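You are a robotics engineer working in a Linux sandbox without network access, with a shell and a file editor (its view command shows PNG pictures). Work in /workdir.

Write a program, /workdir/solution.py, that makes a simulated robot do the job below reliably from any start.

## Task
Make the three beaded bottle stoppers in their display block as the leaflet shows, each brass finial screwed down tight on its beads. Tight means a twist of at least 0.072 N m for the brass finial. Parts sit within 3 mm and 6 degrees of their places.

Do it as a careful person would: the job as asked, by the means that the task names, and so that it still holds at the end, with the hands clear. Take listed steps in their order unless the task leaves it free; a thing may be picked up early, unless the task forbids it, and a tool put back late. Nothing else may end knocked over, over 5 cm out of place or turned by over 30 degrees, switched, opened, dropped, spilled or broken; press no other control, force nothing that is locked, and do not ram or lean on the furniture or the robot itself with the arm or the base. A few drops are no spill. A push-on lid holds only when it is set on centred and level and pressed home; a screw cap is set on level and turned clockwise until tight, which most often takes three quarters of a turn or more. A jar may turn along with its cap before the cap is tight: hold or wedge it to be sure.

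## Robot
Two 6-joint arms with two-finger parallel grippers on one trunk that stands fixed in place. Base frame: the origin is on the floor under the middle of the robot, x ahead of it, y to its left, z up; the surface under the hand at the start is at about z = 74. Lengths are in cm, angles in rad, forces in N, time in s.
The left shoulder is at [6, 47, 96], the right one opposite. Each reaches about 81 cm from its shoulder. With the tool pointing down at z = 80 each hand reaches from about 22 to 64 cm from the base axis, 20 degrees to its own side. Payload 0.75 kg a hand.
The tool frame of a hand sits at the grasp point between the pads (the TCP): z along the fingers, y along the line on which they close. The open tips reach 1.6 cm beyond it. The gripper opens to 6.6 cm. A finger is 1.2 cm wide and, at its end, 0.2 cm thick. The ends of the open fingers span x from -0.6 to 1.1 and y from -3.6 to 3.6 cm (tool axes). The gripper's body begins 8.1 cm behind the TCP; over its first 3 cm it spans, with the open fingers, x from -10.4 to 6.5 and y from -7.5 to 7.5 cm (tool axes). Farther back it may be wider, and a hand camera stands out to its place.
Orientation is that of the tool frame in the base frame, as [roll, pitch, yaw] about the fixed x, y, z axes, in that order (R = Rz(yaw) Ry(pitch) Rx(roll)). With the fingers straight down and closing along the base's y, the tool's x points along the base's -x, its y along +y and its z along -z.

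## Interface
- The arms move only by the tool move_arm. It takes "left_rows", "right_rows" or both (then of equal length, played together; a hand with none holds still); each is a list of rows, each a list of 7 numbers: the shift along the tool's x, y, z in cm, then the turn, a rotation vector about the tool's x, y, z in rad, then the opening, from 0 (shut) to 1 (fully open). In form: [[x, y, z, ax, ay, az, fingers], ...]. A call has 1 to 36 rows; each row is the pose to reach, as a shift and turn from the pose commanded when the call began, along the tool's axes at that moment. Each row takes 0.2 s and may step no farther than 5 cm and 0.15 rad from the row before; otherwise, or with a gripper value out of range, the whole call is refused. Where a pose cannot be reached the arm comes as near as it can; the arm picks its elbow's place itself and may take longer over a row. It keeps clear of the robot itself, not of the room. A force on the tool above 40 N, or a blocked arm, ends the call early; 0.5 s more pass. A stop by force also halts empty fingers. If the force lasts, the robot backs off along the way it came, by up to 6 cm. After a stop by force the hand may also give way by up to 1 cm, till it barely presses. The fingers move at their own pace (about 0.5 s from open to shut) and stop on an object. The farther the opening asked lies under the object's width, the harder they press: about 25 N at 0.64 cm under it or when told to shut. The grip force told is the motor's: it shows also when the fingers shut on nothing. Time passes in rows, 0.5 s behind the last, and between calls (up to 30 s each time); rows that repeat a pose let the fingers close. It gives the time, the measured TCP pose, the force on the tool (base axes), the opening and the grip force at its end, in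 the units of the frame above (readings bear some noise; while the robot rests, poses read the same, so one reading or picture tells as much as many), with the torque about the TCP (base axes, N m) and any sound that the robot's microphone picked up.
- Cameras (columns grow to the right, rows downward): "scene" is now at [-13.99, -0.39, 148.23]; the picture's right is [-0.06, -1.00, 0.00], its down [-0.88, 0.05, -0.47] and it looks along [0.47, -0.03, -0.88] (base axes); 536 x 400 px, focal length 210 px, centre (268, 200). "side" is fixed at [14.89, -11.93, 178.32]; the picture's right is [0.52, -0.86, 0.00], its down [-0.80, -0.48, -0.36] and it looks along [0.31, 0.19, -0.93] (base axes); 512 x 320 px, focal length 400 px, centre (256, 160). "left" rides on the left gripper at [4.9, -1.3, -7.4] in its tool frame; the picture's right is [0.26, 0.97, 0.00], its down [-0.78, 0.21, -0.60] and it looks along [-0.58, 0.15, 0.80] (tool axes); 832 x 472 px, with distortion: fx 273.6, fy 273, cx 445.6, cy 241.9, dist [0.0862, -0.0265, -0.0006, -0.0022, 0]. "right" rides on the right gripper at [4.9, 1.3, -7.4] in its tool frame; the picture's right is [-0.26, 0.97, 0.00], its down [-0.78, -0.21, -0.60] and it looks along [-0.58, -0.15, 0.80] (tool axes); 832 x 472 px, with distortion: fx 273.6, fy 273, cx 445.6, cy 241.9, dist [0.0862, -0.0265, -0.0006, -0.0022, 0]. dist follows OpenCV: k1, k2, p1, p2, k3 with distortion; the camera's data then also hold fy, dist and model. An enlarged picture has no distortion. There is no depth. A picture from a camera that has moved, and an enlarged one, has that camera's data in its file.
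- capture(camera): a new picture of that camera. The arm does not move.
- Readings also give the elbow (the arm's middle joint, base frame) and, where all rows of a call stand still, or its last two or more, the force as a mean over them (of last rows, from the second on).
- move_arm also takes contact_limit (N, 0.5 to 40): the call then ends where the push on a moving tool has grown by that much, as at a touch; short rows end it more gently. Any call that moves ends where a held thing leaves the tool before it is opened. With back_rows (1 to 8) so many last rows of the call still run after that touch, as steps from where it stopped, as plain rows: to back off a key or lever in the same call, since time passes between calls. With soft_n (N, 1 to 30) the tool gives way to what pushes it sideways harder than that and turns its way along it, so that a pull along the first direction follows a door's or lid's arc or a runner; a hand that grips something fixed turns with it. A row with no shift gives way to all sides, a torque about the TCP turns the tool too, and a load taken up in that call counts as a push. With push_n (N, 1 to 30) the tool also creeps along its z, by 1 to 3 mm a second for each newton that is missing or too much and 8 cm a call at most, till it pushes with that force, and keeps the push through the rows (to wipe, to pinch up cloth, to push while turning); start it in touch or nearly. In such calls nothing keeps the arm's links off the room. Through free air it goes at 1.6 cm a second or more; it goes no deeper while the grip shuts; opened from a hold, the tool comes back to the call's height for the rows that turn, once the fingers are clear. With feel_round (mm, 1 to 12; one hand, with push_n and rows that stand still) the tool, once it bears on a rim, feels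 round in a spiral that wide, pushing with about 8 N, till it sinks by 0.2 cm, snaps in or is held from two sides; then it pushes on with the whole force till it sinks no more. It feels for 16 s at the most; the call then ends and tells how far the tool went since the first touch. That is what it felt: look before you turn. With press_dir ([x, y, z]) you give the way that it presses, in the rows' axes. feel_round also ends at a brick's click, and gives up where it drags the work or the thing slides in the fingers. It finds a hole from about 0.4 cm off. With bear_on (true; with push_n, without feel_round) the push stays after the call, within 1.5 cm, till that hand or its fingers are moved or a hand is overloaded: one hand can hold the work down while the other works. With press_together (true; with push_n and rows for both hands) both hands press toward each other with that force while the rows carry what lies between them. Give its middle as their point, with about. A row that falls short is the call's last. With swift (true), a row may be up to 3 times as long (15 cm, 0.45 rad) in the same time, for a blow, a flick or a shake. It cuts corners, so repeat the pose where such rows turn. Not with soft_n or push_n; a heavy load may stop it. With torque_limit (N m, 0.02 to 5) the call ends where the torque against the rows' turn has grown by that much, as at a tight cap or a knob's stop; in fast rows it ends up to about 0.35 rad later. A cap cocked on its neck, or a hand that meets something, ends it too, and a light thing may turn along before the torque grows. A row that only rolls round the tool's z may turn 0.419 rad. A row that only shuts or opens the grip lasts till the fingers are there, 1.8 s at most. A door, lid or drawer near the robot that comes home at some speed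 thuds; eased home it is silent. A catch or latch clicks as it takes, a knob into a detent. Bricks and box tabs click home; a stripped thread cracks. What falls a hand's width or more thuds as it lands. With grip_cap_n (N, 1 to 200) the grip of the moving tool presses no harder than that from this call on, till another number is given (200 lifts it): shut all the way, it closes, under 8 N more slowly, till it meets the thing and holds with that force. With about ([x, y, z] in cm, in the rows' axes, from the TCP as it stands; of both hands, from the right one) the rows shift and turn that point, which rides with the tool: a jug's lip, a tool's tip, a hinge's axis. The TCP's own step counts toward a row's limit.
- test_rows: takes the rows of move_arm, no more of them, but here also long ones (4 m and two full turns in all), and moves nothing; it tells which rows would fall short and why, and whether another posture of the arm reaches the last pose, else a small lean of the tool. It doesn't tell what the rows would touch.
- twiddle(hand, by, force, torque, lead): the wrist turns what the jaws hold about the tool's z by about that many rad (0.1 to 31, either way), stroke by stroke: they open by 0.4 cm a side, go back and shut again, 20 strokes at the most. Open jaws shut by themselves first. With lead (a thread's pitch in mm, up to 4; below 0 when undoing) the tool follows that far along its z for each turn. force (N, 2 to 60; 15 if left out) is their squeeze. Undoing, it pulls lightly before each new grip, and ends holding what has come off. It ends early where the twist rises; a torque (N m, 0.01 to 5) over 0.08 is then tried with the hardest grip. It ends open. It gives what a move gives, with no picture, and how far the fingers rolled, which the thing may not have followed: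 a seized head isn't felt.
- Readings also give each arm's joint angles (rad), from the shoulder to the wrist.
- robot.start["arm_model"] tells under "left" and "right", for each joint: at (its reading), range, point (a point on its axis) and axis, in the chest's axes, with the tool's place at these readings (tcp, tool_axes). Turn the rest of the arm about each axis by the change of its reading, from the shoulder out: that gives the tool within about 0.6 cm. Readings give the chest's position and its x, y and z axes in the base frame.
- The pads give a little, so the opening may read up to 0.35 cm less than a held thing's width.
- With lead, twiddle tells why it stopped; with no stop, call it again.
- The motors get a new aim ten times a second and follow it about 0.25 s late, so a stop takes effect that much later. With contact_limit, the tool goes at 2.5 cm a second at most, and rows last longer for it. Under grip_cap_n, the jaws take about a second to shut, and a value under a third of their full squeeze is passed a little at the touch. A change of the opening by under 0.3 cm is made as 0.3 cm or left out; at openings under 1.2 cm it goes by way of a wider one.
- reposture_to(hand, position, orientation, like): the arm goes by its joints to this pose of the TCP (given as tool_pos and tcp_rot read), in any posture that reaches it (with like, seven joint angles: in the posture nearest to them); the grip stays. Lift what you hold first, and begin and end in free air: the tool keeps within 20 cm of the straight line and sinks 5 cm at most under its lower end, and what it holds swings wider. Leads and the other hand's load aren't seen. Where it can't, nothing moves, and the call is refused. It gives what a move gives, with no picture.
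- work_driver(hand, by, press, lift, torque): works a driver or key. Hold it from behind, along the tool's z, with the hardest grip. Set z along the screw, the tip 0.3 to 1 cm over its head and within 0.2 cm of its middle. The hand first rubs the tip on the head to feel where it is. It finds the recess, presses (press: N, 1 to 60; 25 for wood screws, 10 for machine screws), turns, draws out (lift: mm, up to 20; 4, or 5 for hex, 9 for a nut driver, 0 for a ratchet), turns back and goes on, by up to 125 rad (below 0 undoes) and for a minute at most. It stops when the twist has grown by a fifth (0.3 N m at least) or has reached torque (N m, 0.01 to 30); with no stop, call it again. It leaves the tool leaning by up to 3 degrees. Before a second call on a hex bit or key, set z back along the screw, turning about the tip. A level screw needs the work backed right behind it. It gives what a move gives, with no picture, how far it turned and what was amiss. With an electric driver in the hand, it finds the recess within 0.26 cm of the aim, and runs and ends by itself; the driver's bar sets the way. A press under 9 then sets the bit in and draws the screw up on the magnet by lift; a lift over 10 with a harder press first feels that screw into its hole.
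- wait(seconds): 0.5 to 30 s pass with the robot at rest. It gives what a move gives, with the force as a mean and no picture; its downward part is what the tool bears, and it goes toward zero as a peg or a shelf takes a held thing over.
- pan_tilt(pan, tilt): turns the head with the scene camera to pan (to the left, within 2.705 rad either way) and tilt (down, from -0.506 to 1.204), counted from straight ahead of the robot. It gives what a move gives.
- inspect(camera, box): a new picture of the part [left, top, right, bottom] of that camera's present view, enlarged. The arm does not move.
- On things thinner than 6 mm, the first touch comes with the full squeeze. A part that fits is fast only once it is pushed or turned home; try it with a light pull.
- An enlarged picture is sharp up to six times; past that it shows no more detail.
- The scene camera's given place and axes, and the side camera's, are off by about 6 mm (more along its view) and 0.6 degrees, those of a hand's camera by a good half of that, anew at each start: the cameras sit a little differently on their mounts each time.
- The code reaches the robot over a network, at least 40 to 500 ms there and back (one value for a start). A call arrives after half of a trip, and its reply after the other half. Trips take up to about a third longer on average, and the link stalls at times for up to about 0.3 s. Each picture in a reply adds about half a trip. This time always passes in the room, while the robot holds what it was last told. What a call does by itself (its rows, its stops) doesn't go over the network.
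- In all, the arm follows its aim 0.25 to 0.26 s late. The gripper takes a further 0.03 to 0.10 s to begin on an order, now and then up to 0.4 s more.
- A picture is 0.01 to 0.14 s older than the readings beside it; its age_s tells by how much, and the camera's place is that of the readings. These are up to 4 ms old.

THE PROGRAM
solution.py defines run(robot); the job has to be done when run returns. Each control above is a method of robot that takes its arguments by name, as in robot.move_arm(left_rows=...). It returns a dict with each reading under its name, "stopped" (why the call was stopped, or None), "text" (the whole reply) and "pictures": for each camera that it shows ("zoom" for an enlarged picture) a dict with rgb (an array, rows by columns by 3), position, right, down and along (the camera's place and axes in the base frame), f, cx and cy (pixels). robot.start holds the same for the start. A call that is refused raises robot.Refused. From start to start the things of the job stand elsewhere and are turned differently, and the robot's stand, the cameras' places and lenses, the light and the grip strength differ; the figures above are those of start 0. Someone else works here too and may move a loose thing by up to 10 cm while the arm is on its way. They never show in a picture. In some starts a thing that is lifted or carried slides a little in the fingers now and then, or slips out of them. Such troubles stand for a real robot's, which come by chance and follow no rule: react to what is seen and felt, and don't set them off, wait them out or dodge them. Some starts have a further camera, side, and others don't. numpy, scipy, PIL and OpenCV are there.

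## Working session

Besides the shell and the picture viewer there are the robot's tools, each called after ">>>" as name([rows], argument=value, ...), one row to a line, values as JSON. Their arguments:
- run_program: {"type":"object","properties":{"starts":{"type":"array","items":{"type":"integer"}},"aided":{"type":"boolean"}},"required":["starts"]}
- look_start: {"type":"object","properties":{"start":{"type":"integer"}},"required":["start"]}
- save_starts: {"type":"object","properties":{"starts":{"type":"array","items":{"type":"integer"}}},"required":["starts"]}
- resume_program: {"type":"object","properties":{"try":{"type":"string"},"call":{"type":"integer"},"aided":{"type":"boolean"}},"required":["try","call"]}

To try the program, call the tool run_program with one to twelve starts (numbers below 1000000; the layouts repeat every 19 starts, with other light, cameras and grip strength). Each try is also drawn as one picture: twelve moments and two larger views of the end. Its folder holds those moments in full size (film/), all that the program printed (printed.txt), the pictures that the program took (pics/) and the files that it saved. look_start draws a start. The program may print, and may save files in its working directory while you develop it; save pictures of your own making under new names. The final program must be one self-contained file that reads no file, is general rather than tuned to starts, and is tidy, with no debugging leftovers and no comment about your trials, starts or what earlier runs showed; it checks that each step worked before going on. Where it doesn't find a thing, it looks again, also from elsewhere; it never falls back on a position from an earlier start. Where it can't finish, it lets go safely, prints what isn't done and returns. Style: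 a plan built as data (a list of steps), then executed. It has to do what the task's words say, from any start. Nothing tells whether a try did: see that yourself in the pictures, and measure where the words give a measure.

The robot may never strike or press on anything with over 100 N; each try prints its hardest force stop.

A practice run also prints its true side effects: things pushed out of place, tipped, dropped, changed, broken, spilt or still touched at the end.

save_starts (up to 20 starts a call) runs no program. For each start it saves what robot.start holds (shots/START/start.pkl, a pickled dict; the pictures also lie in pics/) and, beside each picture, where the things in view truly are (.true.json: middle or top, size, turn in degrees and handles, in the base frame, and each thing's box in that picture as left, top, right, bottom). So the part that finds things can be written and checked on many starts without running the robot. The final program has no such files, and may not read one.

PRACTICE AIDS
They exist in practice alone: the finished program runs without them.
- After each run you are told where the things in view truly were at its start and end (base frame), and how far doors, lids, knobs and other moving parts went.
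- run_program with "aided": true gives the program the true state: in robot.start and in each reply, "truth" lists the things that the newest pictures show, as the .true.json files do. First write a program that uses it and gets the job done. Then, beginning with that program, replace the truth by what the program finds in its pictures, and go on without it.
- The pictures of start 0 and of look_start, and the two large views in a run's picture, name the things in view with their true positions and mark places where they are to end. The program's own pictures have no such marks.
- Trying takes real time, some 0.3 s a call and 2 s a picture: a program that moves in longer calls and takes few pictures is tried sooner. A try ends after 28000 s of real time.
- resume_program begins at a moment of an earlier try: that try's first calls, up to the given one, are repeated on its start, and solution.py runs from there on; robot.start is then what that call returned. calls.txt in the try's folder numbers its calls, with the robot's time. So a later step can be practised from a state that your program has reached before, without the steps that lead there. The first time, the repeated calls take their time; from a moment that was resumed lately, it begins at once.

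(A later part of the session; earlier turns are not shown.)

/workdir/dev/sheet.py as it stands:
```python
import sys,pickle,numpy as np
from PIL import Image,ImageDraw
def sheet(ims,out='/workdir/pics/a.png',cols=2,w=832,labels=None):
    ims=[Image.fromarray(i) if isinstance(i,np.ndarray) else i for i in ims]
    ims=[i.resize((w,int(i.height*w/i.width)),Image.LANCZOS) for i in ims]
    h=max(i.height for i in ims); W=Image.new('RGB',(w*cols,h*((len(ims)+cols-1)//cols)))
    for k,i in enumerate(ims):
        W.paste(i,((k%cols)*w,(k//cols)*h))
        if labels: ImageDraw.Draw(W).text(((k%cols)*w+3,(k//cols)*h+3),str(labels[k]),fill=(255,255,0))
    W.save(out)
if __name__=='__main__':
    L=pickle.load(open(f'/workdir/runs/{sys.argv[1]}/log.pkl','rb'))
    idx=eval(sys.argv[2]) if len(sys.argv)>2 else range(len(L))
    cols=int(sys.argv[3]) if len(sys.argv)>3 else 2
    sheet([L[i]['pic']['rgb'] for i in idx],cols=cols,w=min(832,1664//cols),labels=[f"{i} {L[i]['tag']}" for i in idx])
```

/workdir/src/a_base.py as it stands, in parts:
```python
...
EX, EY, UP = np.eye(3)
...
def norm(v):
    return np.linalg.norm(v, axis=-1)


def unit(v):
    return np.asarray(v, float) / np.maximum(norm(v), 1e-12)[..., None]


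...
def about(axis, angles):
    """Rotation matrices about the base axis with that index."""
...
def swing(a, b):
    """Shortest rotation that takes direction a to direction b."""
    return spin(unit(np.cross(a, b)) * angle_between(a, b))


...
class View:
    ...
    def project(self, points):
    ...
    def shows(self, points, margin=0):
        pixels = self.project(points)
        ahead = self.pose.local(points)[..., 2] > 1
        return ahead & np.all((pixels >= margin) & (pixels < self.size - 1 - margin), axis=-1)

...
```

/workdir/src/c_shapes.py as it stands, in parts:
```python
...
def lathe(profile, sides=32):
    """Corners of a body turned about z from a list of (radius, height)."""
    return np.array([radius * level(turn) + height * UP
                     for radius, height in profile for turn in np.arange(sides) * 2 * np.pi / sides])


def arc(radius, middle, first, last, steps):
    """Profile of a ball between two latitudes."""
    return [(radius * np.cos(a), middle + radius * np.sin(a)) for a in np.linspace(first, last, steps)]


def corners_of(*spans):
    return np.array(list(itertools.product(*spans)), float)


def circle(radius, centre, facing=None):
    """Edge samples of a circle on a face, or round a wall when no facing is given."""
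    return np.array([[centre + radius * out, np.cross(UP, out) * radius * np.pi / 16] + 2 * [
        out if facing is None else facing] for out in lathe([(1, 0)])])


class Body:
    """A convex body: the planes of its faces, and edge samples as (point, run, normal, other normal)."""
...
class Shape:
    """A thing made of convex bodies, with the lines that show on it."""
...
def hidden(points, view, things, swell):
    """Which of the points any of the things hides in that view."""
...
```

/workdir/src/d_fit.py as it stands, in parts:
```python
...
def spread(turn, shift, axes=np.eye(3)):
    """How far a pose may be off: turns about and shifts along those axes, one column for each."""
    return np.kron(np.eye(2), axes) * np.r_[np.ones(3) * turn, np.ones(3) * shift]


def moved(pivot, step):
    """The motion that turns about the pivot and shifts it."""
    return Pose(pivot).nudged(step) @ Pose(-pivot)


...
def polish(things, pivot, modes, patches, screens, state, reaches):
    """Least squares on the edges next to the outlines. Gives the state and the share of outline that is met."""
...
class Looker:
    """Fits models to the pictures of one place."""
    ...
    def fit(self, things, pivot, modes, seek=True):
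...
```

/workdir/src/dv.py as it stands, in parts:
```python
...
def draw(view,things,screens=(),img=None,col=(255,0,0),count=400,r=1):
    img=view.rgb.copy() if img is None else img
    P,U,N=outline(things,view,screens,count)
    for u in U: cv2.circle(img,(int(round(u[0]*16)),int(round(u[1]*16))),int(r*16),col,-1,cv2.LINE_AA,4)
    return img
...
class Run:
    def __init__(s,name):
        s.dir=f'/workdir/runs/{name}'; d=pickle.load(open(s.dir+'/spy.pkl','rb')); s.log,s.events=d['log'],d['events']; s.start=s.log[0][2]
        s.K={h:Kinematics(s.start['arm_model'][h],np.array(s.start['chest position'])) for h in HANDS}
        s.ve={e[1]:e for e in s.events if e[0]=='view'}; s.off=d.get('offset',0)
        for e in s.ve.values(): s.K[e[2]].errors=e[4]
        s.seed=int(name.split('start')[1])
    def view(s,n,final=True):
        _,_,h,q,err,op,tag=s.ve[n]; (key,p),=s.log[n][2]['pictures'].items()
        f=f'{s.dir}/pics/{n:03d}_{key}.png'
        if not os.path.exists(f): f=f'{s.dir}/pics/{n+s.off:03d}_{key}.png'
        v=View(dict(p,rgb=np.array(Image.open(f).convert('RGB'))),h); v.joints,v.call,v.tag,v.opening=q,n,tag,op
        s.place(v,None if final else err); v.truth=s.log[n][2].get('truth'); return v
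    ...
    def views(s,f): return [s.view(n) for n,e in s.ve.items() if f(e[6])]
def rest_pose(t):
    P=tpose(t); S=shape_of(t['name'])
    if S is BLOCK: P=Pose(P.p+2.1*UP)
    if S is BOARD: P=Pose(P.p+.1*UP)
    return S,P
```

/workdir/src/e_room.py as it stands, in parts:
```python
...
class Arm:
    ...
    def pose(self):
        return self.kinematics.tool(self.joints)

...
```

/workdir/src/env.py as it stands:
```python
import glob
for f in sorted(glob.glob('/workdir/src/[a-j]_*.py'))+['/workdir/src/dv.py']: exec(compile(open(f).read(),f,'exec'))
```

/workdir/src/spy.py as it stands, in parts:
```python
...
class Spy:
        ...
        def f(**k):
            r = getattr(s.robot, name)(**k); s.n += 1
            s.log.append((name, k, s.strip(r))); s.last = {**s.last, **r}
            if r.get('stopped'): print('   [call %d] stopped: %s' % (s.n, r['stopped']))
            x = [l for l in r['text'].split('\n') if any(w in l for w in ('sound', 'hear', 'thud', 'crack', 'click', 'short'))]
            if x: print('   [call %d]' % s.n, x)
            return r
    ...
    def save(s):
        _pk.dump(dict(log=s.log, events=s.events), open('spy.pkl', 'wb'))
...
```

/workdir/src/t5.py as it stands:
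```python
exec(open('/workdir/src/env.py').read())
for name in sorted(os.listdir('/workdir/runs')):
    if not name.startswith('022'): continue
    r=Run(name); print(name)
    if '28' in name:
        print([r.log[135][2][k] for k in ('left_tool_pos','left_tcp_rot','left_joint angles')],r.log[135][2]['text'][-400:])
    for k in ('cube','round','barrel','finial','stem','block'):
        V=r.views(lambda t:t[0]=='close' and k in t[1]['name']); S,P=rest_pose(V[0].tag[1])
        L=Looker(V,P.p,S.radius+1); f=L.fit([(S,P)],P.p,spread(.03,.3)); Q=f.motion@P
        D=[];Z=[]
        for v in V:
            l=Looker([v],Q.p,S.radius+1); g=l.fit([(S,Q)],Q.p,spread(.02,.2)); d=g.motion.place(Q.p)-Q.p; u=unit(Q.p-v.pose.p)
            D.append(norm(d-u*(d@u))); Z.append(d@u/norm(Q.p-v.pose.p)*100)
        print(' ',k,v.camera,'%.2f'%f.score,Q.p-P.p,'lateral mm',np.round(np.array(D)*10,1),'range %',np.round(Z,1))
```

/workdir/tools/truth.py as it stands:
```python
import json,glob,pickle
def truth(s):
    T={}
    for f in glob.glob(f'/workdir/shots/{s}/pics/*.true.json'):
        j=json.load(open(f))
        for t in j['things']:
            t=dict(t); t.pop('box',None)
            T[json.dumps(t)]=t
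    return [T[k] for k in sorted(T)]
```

```bash
cd /workdir/src; python3 - <<'E'
s=open('dv.py').read()
s=s.replace("""        s.seed=int(name.split('start')[1])
""","""        s.seed=int(name.split('start')[1].split('_')[0])
        F=sorted([f for f in glob.glob(s.dir+'/pics/*.png') if not os.path.basename(f).startswith('000_')],key=lambda f:int(os.path.basename(f).split('_')[0]))
        N=[n for n,e in enumerate(s.log) if n and e[2]['pictures']]; s.files=dict(zip(N[::-1],F[::-1]))
        if len(N)!=len(F): print('pictures',len(N),len(F))
""")
s=s.replace("""        f=f'{s.dir}/pics/{n:03d}_{key}.png'
        if not os.path.exists(f): f=f'{s.dir}/pics/{n+s.off:03d}_{key}.png'
""","""        f=s.files[n]
""")
open('dv.py','w').write(s)
E
python3 t5.py
```

```text
022_start19
  cube left 0.52 [ 0.07 -0.12 -0.14] lateral mm [0.4 0.5 0.5 0.2 1.2 1.  1.3 0.5 0.7] range % [2.5 2.3 4.  2.7 3.3 2.5 4.2 3.  2.5]
  round left 0.54 [-0.03 -0.16 -0.13] lateral mm [0.8 0.4 0.3 0.1 1.3 1.  1.3 0.3 0.7] range % [ 1.   0.7  1.2  0.3  0.8  0.8  0.5  0.4 -0. ]
  barrel left 0.52 [ 0.01 -0.17 -0.18] lateral mm [0.7 0.9 1.  0.5 0.7 1.2 1.2 1.  0.7] range % [3.2 3.4 3.8 3.3 2.5 3.9 3.8 0.8 3.6]
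  finial right 0.68 [-0.27 -0.13 -0.1 ] lateral mm [0.2 0.2 0.2 0.1 0.4 0.1 0.3 0.1 0.2] range % [-1.2 -0.6 -2.4 -0.7 -1.4 -1.  -1.8 -0.5 -0.7]
  stem right 0.51 [-0.39 -0.2  -0.17] lateral mm [0.6 0.1 0.8 0.2 0.1 0.7 0.4 0.3 0.3] range % [ 0.5  0.1 -0.1  0.1  0.4  0.5  0.2  0.5 -0.4]
  block left 0.64 [-0.16 -0.3  -0.29] lateral mm [0.4 0.7 1.2 0.6 1.2] range % [ 0.4  0.6  0.1  0.  -0. ]
022_start20
  cube left 0.58 [-0.42  0.44 -0.12] lateral mm [0.3 0.6 0.1 0.4 0.2 0.6 0.7 0.5 0.1] range % [3.7 4.5 0.8 2.3 2.8 4.5 3.7 1.9 3.4]
  round left 0.68 [-0.56  0.39 -0.07] lateral mm [0.6 0.6 0.4 0.3 0.3 0.3 0.4 0.2 0.2] range % [ 0.6  0.3  1.5  0.2  1.1  0.5  0.8 -0.   0.4]
  barrel left 0.62 [-0.31  0.28 -0.06] lateral mm [0.7 0.6 0.2 0.8 0.5 0.6 0.1 0.5 0.4] range % [3.2 3.  3.1 2.8 1.4 3.8 0.8 3.2 2.8]
  finial left 0.68 [-0.31  0.22  0.07] lateral mm [0.4 0.5 0.1 0.2 0.2 0.1 0.2 0.2 0.3] range % [-1.2 -0.5 -2.1 -0.5 -1.7 -0.9 -0.8 -0.5 -0.2]
  stem right 0.41 [-0.11  0.47 -0.  ] lateral mm [0.8 1.4 0.5 1.4 0.7 0.9 1.2 0.3] range % [ 0.7  2.5  0.7 -0.5  0.9  0.3  0.6  0.5]
  block left 0.61 [-0.3   0.4  -0.13] lateral mm [0.6 0.6 0.7 0.9 0.1 0.1] range % [-0.1  0.9  0.3  0.4 -0.5  1. ]
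022_start26
  cube left 0.50 [-0.48  0.18  0.24] lateral mm [1.  0.3 0.9 1.5 1.1 1.3 0.9 0.9 0.9] range % [2.4 2.2 3.2 2.2 3.8 1.8 1.5 2.5 1.9]
  round left 0.44 [-0.39  0.12  0.26] lateral mm [1.  0.1 0.4 1.2 1.  1.6 1.3 0.7 1.1] range % [0.8 0.5 0.6 0.5 0.8 0.8 0.3 0.8 0.5]
  barrel left 0.51 [-0.57  0.1   0.27] lateral mm [1.1 0.8 0.8 1.  0.7 1.9 0.7 1.3 1.2] range % [3.4 3.4 1.8 3.4 4.2 3.6 3.  3.7 0.8]
  finial right 0.70 [0.26 0.29 0.12] lateral mm [0.1 0.1 0.2 0.1 0.1 0.2 0.2 0.3 0.2] range % [-1.8 -0.4 -2.8  0.1 -1.7 -1.1 -1.1 -0.9 -0.8]
  stem right 0.52 [0.07 0.4  0.09] lateral mm [0.2 0.2 0.7 0.1 0.6 0.2 1.1 0.2 0.1] range % [ 0.5  0.3  0.5  0.5  0.7  0.5  1.  -0.1 -0.5]
  block left 0.66 [-0.06  0.28  0.17] lateral mm [0.8 0.8 0.4 1.9 0.7] range % [ 0.7  0.4  0.5  0.7 -0.1]
022_start28
[[23.63, 21.81, 81.56], [-3.082, 0.576, -2.88], [1.321, 0.216, 0.0, 2.384, -0.955, 0.728, 2.356]] rce: [0.5, 0.0, -0.8]
right_wrist_torque: [0.01, 0.04, 0.0]
right_opening: 6.61
right_finger_force: 0.0
right_joint angles: [0.291, -0.654, 0.0, 2.239, 0.037, 1.553, 0.157]
right_elbow: [-7.0, -50.89, 123.41]
left joints allow a turn about the tool's z of: [0.349, 0.0]
chest position: [0.01, 0.01, 96.01]
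chest axes: [[1.0, 0.0, 0.0], [0.0, 1.0, 0.0], [0.0, 0.0, 1.0]]
head pan, tilt: [0.138, 0.906]
  cube left 0.58 [-0.51  0.24 -0.13] lateral mm [0.4 0.4 0.3 0.9 0.3 0.7 0.2 0.5 0.8] range % [3.4 4.2 3.2 4.5 2.9 3.9 3.4 1.  2.4]
  round right 0.66 [-0.49  0.15 -0.16] lateral mm [0.4 0.2 0.4 0.2 0.4 0.7 0.4 0.2 0.2] range % [ 0.6  0.2  0.   0.1 -0.4  0.7 -0.6  0.2  0.2]
  barrel left 0.03 [ 0.12  0.1  -0.03] lateral mm [2.4 0.7 0.3 0.7 0.5 5.8 2.6 3.  1.2] range % [ 0.1 -0.1 -0.2  0.1  0.  -0.4  0.2 -0.7  0.1]
  finial right 0.61 [-0.4   0.19 -0.17] lateral mm [0.5 0.1 0.6 0.3 0.5 0.5 0.4 0.1 0.2] range % [-2.1 -1.1 -2.4 -0.8 -1.9 -1.  -1.6 -0.6 -0.9]
  stem right 0.47 [-0.37  0.23 -0.26] lateral mm [0.3 0.4 0.4 0.7 0.1 1.  0.9 0.3 0.3] range % [ 0.3  0.4  0.5 -0.3  0.6  0.2  0.7  0.4 -0.1]
  block right 0.62 [-0.5   0.27 -0.16] lateral mm [0.6 0.2 0.3 0.1 0.4 0.1] range % [0.7 1.2 0.9 0.1 1.1 0.4]
022_start31
  cube left 0.59 [ 0.27 -0.11 -0.07] lateral mm [0.5 0.4 0.3 0.5 0.5] range % [4.7 1.7 3.3 3.5 4.3]
  round left 0.71 [ 0.32 -0.05 -0.05] lateral mm [0.2 0.6 0.2 0.2 0.2 0.3 0.6 0.4 0.3] range % [0.4 0.6 0.4 0.2 1.  0.4 0.5 0.4 0.3]
  barrel left 0.60 [ 0.37 -0.08 -0.07] lateral mm [0.2 0.7 0.3 0.2 0.6 0.6 0.8 0.3] range % [1.5 3.  3.1 1.3 3.2 3.  2.7 2.8]
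  finial right 0.63 [ 0.07 -0.05 -0.07] lateral mm [0.6 0.6 0.6 0.1 0.4 0.5 0.6 0.4 0.3] range % [-1.5 -0.7 -2.  -0.3 -1.6 -0.5 -1.3  0.1 -0.8]
  stem right 0.51 [ 0.03 -0.18 -0.07] lateral mm [0.6 0.8 0.4 0.9 0.2 0.1] range % [0.1 0.4 0.3 0.9 0.3 0.6]
  block left 0.67 [ 0.28 -0.08 -0.08] lateral mm [0.5 1.2 0.7 0.3 0.1 0.8 0.5 0.3] range % [-0.7  0.5  0.8  0.1 -0.3 -0.4 -0.3  0.5]
022_start36
  cube left 0.59 [-0.3   0.52  0.07] lateral mm [0.3 0.4 0.9 1.  0.4 0.2 0.5 0.6 0.6] range % [2.2 3.  1.4 2.  2.1 2.6 2.5 1.  2.2]
  round left 0.02 [-0.26 -0.17  0.16] lateral mm [ 2.1  1.2  0.5  0.7  0.6  9.7  0.6 10.1  0.8] range % [-0.2 -0.2  0.4 -0.1  0.1 -0.9 -0.2 -0.6  0. ]
  barrel left 0.64 [-0.13  0.32  0.11] lateral mm [0.2 0.3 0.5 0.9 0.3 0.3 0.4 0.5 0.2] range % [ 2.8 -0.2  1.6  2.5  0.5  3.4  1.2  0.5  0.2]
  finial right 0.71 [0.43 0.36 0.3 ] lateral mm [0.1 0.4 0.5 0.4 0.  0.2 0.3 0.3 0.3] range % [-1.  -1.  -0.4 -0.6 -0.1 -1.6 -0.5 -0.7 -0. ]
  stem right 0.51 [0.22 0.5  0.35] lateral mm [0.3 0.5 0.8 0.5 0.4 0.7 0.2 0.6 0.3] range % [ 1.2  0.3  0.6  1.6  0.8  0.6  1.   0.7 -0.7]
  block left 0.57 [-0.    0.52  0.13] lateral mm [0.3 0.4 1.  0.2 0.9] range % [ 0.7  0.4 -0.1 -1.   0.4]
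```

```bash
cd /workdir/src; cat > t6.py <<'E'
exec(open('/workdir/src/env.py').read())
def rounded_box(half,r):
    ball=np.unique(lathe(arc(r,0,0,np.pi/2,4),12).round(6),axis=0); ball=ball[(ball[:,:2]>=-1e-9).all(1)]
    return np.concatenate([(np.array(half)-r+ball)*s for s in corners_of(*[(-1,1)]*3)])
def creases(half,r):
    e=Body(corners_of(*[(-h+.29*r,h-.29*r) for h in half])).edges
    return e
def bores(r1,r2=None,d=0,h=.9): return [circle(r1,h*e*UP,e*UP) for e in(-1,1)]
M={'cube':(dict(a=.95,h=.9,r=.1,b=.3),lambda a,h,r,b:Shape('cube',[Body(rounded_box((a,a,h),r))],bores(b,h=h))),
 'round':(dict(R=1.145,h=.9,b=.36,f=.715),lambda R,h,b,f:Shape('round',[Body(lathe([(r*R,z*h/.783) for r,z in arc(1,0,-.9,.9,9)][1:-1]+[(f,h),(f,-h)]))],bores(b,h=h))),
 'barrel':(dict(R=.875,h=.9,f=.78,c=.1,b=.36,g=.45),lambda R,h,f,c,b,g:Shape('barrel',[Body(lathe([(f,-h),(R,c-h),(R,h-c),(f,h)]))],bores(b,h=h)+[circle(R-.01,z*UP) for z in(-g,g)])),
 'finial':(dict(R=.81,k=.15,r=.77,t=.87),lambda R,k,r,t:Shape('finial',[Body(lathe([(R,-.85),(R,k)])),Body(lathe([(x*r,k+z*(t-k)) for x,z in arc(1,0,0,1.45,7)]))])),
 'stem':(dict(R=1.5,lo=-2.0,hi=-.7,rod=.2,tip=5.35,p0=.88,p1=.8,p2=.55,z1=-4.95,z2=-5.35,r0=1.,r2=.96,g0=-2.95,g2=-4.3,w=.13),lambda R,lo,hi,rod,tip,p0,p1,p2,z1,z2,r0,r2,g0,g2,w:Shape('stem',[Body(lathe([(R,lo),(R,hi)],6)@about(2,np.pi/6)),Body(lathe([(rod,hi),(rod,tip)],16)),Body(lathe([(p2,z2),(p1,z1),(p0,lo)]))]+[Body(lathe([(r,z-w),(r,z+w)])) for r,z in np.linspace((r0,g0),(r2,g2),3)])),
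 'block':(dict(a=3.15,b=11,c=4,d=11.6,e=-3.6,f=-4.2,r=1.05,s=7),lambda a,b,c,d,e,f,r,s:Shape('block',[Body(corners_of((-a,a),(-b,b),(e,0)),.4),Body(corners_of((-c,c),(-d,d),(f,e)),.4)],[circle(r,k*s*EY,UP) for k in(-1,0,1)]))}
runs=[Run(n) for n in sorted(os.listdir('/workdir/runs')) if n.startswith('022')]
for k in sys.argv[1:]:
    par,mk=M[k]; S=mk(**par); D=[]
    for r in runs:
        V=r.views(lambda t:t[0]=='close' and k in t[1]['name']); _,P=rest_pose(V[0].tag[1])
        L=Looker(V,P.p,S.radius+1,grains=(.1,.025)); f=L.fit([(S,P)],P.p,spread(.03,.3)); Q=f.motion@P
        if f.score<.25: continue
        for v,pt in list(zip(V,L.fine))[::1 if k!='stem' else 2]:
            u=unit(Q.p-v.pose.p); B=swing(UP,u); m=spread(.01,[.1,.1,0],B); m=m[:,norm(m.T)>0]
            g=Looker([v],Q.p,S.radius+1).fit([(S,Q)],Q.p,m,seek=False); D.append((g.motion@Q,m*.3,pt))
    def score(par):
        S=mk(**par); return np.mean([polish([(S,Q)],Q.p,m,[pt],[],np.zeros(5),(1.5,1.))[1] for Q,m,pt in D])
    best=score(par); print(k,len(D),best)
    for step in (.05,.025,.012):
        for n in par:
            for sg in (1,-1):
                ok=False
                while True:
                    p=dict(par); p[n]+=sg*step; s=score(p)
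                    if s>best+2e-4: par,best,ok=p,s,True
                    else: break
                if ok: break
        print('  ',round(best,3),{a:round(b,3) for a,b in par.items()},flush=True)
    S=mk(**par); sheet([draw(pt.view,[(S,moved(Q.p,m@polish([(S,Q)],Q.p,m,[pt],[],np.zeros(5),(1.5,1.))[0])@Q)]) for Q,m,pt in D[1::len(D)//4][:4]],out=f'/workdir/pics/{k}.png',cols=4,w=600)
E
export OMP_NUM_THREADS=1 OPENBLAS_NUM_THREADS=1; (python3 t6.py cube round barrel finial block > /tmp/o1 2>&1 &  python3 t6.py stem > /tmp/o2 2>&1; wait); cat /tmp/o1 /tmp/o2
```

```text
cube 50 0.6642994252077637
   0.681 {'a': 0.95, 'h': 0.9, 'r': 0.15, 'b': 0.3}
   0.701 {'a': 0.95, 'h': 0.925, 'r': 0.15, 'b': 0.3}
   0.705 {'a': 0.95, 'h': 0.925, 'r': 0.162, 'b': 0.312}
round 45 0.7697078703333257
   0.77 {'R': 1.145, 'h': 0.9, 'b': 0.36, 'f': 0.715}
   0.784 {'R': 1.145, 'h': 0.9, 'b': 0.335, 'f': 0.715}
   0.786 {'R': 1.145, 'h': 0.9, 'b': 0.347, 'f': 0.715}
barrel 44 0.5643429271361846
   0.579 {'R': 0.825, 'h': 0.9, 'f': 0.78, 'c': 0.1, 'b': 0.36, 'g': 0.45}
   0.651 {'R': 0.85, 'h': 0.9, 'f': 0.755, 'c': 0.125, 'b': 0.335, 'g': 0.475}
   0.673 {'R': 0.862, 'h': 0.9, 'f': 0.755, 'c': 0.113, 'b': 0.335, 'g': 0.511}
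finial 54 0.6297252094022241
   0.654 {'R': 0.81, 'k': 0.15, 'r': 0.77, 't': 0.82}
   0.715 {'R': 0.81, 'k': 0.15, 'r': 0.795, 't': 0.745}
   0.716 {'R': 0.81, 'k': 0.15, 'r': 0.795, 't': 0.757}
block 35 0.6242388095998456
   0.663 {'a': 3.15, 'b': 11, 'c': 3.95, 'd': 11.6, 'e': -3.55, 'f': -4.2, 'r': 1.0, 's': 7}
   0.679 {'a': 3.175, 'b': 10.975, 'c': 3.95, 'd': 11.525, 'e': -3.55, 'f': -4.175, 'r': 1.025, 's': 7}
   0.689 {'a': 3.163, 'b': 10.975, 'c': 3.95, 'd': 11.513, 'e': -3.55, 'f': -4.187, 'r': 1.025, 's': 7.012}
stem 27 0.5041691851356543
   0.579 {'R': 1.5, 'lo': -1.9, 'hi': -0.7, 'rod': 0.2, 'tip': 5.35, 'p0': 0.88, 'p1': 0.8, 'p2': 0.55, 'z1': -4.95, 'z2': -5.35, 'r0': 0.95, 'r2': 0.96, 'g0': -3.0, 'g2': -4.4, 'w': 0.13}
   0.582 {'R': 1.5, 'lo': -1.9, 'hi': -0.7, 'rod': 0.175, 'tip': 5.325, 'p0': 0.88, 'p1': 0.8, 'p2': 0.55, 'z1': -4.95, 'z2': -5.35, 'r0': 0.925, 'r2': 0.96, 'g0': -3.0, 'g2': -4.4, 'w': 0.13}
   0.607 {'R': 1.5, 'lo': -1.9, 'hi': -0.712, 'rod': 0.187, 'tip': 5.325, 'p0': 0.88, 'p1': 0.812, 'p2': 0.55, 'z1': -4.938, 'z2': -5.338, 'r0': 0.937, 'r2': 0.948, 'g0': -3.0, 'g2': -4.4, 'w': 0.142}
```

```bash
cd /workdir/pics; python3 -c "
from PIL import Image
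I=[Image.open(k+'.png').crop((0,0,1800,341)) for k in ('cube','round','barrel','finial','stem')]
W=Image.new('RGB',(1800,341*5))
for i,m in enumerate(I): W.paste(m,(0,341*i))
W.save('a.png')"
```

```text
(no output)
```

View /workdir/pics/a.png

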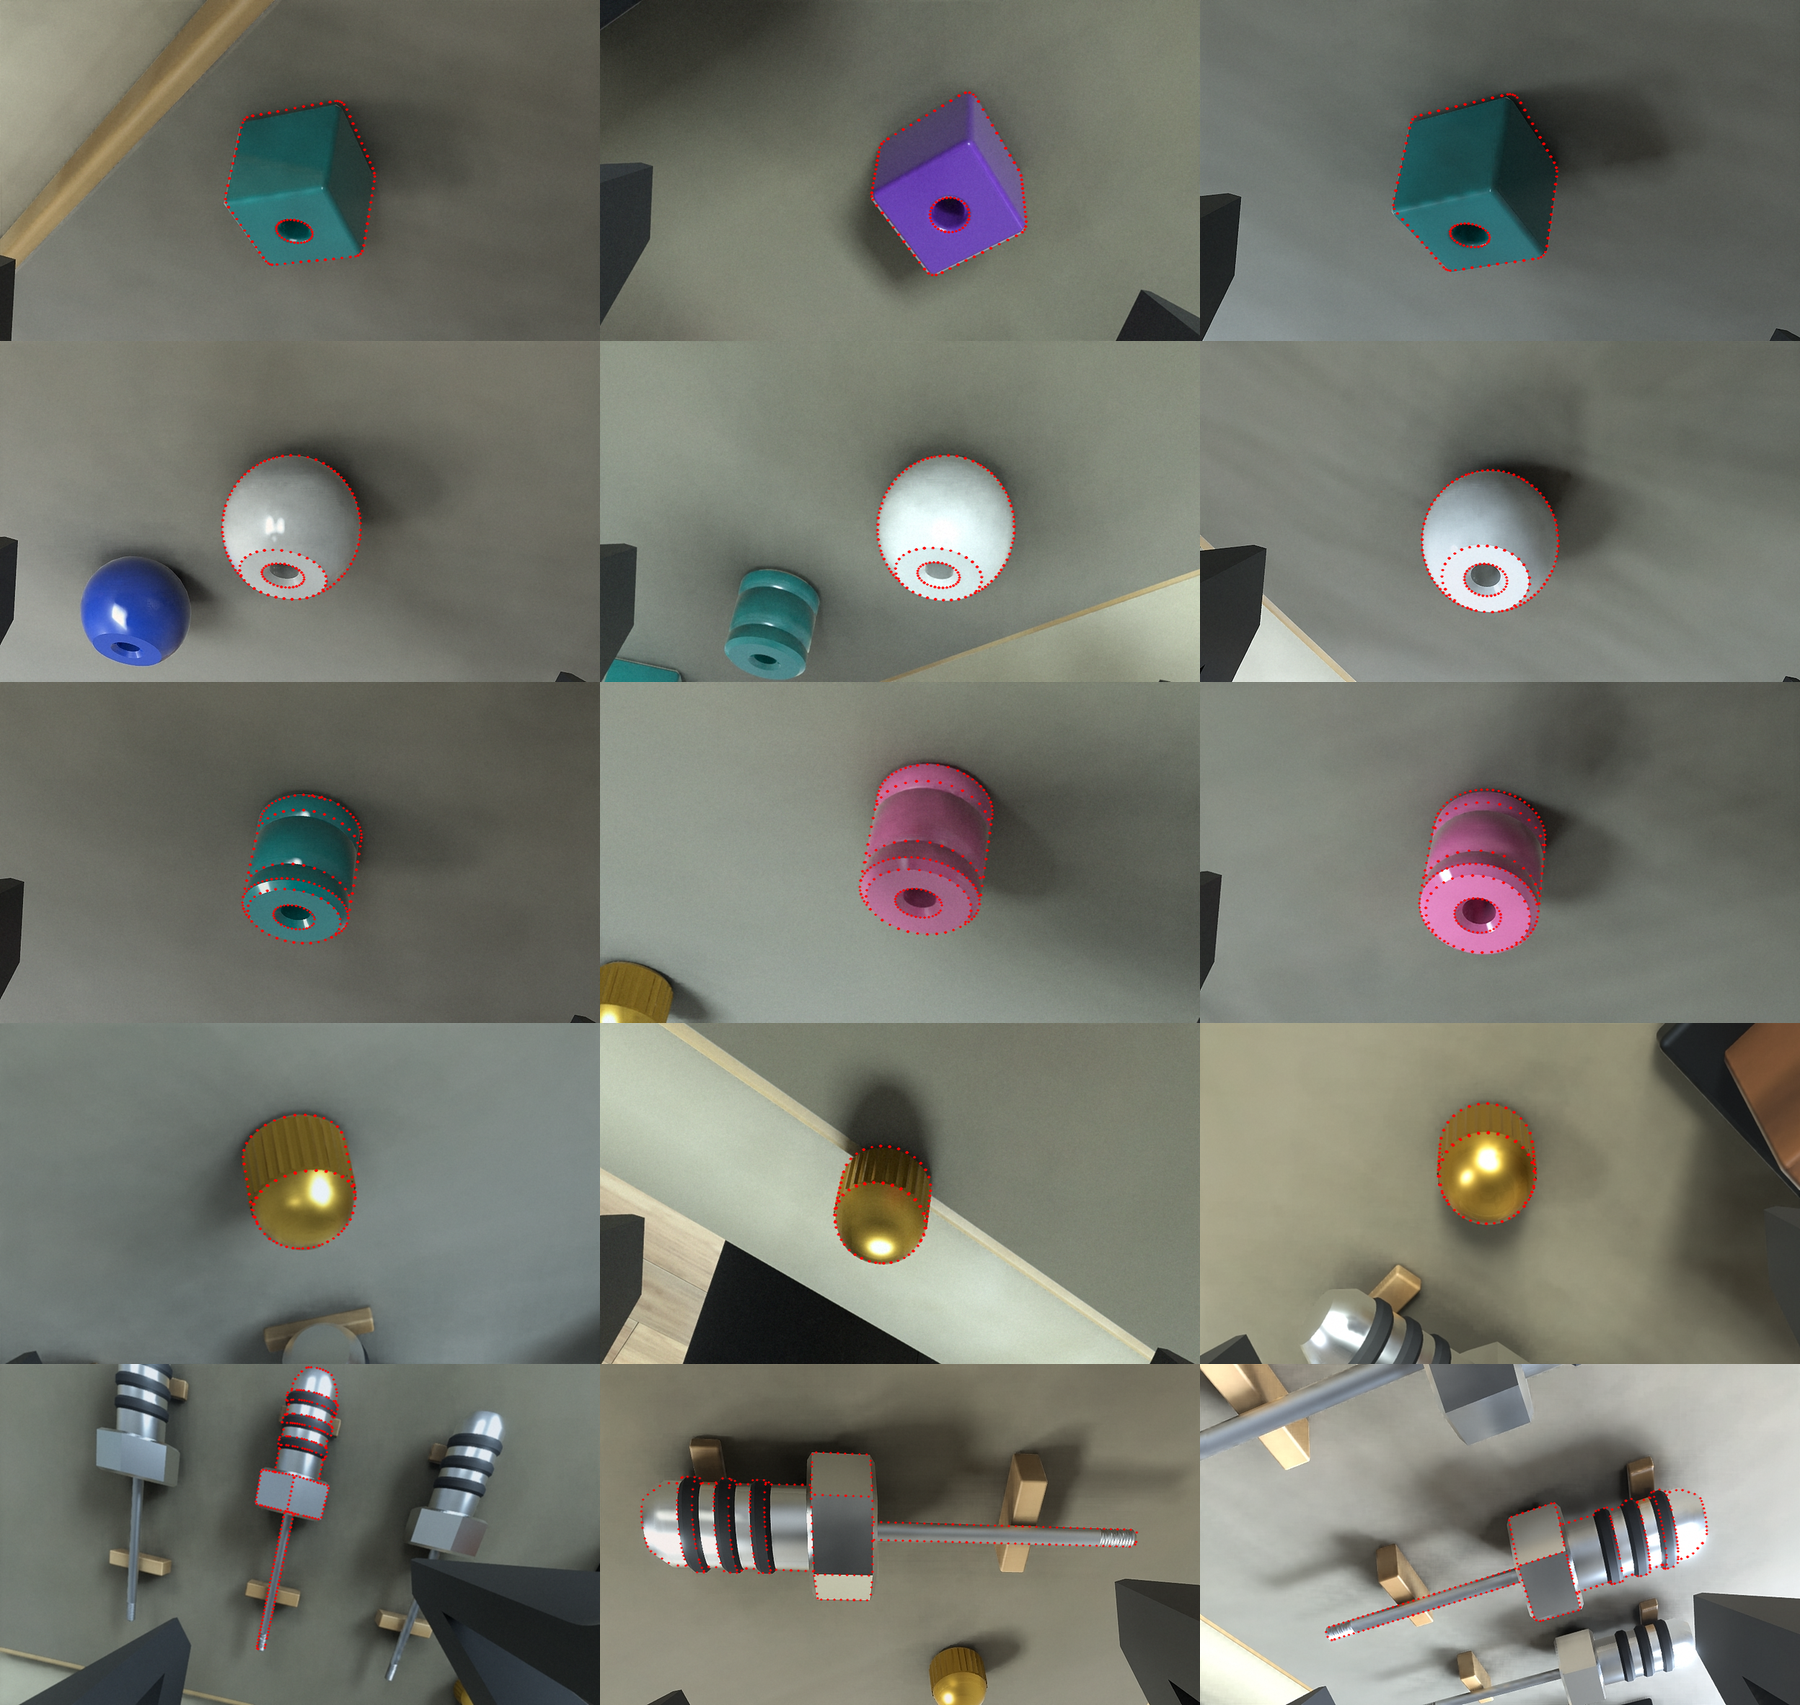

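```bash
cd /workdir/src; python3 - <<'E'
s=open('t6.py').read()
a=s.index(" 'barrel':"); b=s.index(" 'finial':")
s=s[:a]+""" 'barrel':(dict(R=.865,f=.755,c=.115,b=.34,g=.45,v=.79,w=.12),lambda R,f,c,b,g,v,w:Shape('barrel',[Body(lathe([(f,.9*e),(R,(.9-c)*e),(R,(g+w)*e),(v,g*e)])) for e in(-1,1)]+[Body(lathe([(v,-g),(R,w-g),(R,g-w),(v,g)]))],bores(b))),
"""+s[b:]
s=s.replace("dict(a=.95,h=.9,r=.1,b=.3)","dict(a=.925,h=.9,r=.1,b=.31)")
open('t6.py','w').write(s)
E
export OMP_NUM_THREADS=1 OPENBLAS_NUM_THREADS=1; (python3 t6.py cube > /tmp/o1 2>&1 &  python3 t6.py barrel > /tmp/o2 2>&1; wait); cat /tmp/o1 /tmp/o2
cat > t7.py <<'E'
exec(open('/workdir/src/env.py').read())
CELL=.25
def plan_views(views,height):
    grid=np.stack([*np.meshgrid(np.arange(18,72,CELL),np.arange(-70,72,CELL),indexing='ij')],-1); grid=np.dstack([grid,np.full(grid.shape[:2],height)])
    rough=grid[::4,::4].reshape(-1,3); S=0;W=1e-3;M=0
    for v in views:
        d=v.pose.p-rough; r=norm(d)
        w=(v.shows(rough,4)&~hidden(rough,v,v.screens,.25))*np.clip((55-r)/30,0,1)*np.clip((d[:,2]/r-.35)/.4,0,1)
        w=cv2.erode(w.reshape(grid[::4,::4].shape[:2]).astype(np.float32),np.ones((3,3)))
        w=cv2.resize(w,grid.shape[1::-1])[...,None]
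        im=cv2.remap(cv2.GaussianBlur(v.rgb,(0,0),.8),v.project(grid).astype(np.float32),None,cv2.INTER_LINEAR)
        c=np.log(im+15.)-np.log(cv2.medianBlur(im,25)+15.)
        S=S+w*c; W=W+w; M=M+w*im
    return S/(W+.3),M/W
ims=[]
for n in ('022_start19','022_start28','022_start31','022_start26'):
    r=Run(n); V=r.views(lambda t:t=='survey'); t=time.time(); C,M=plan_views(V,75.7); print(time.time()-t)
    ims+=[M[::-1,::-1].astype(np.uint8),np.clip(128+C[::-1,::-1]*150,0,255).astype(np.uint8)]
sheet(ims,w=900)
E
python3 t7.py
```

```text
cube 50 0.7229256009240241
   0.723 {'a': 0.925, 'h': 0.9, 'r': 0.1, 'b': 0.31}
   0.726 {'a': 0.925, 'h': 0.9, 'r': 0.1, 'b': 0.285}
   0.738 {'a': 0.925, 'h': 0.888, 'r': 0.1, 'b': 0.285}
barrel 44 0.7153735028153022
   0.715 {'R': 0.865, 'f': 0.755, 'c': 0.115, 'b': 0.34, 'g': 0.45, 'v': 0.79, 'w': 0.12}
   0.721 {'R': 0.865, 'f': 0.755, 'c': 0.115, 'b': 0.34, 'g': 0.45, 'v': 0.815, 'w': 0.095}
   0.722 {'R': 0.865, 'f': 0.755, 'c': 0.115, 'b': 0.34, 'g': 0.45, 'v': 0.815, 'w': 0.083}
1.433168888092041
1.4095947742462158
1.1010351181030273
1.2412738800048828
```

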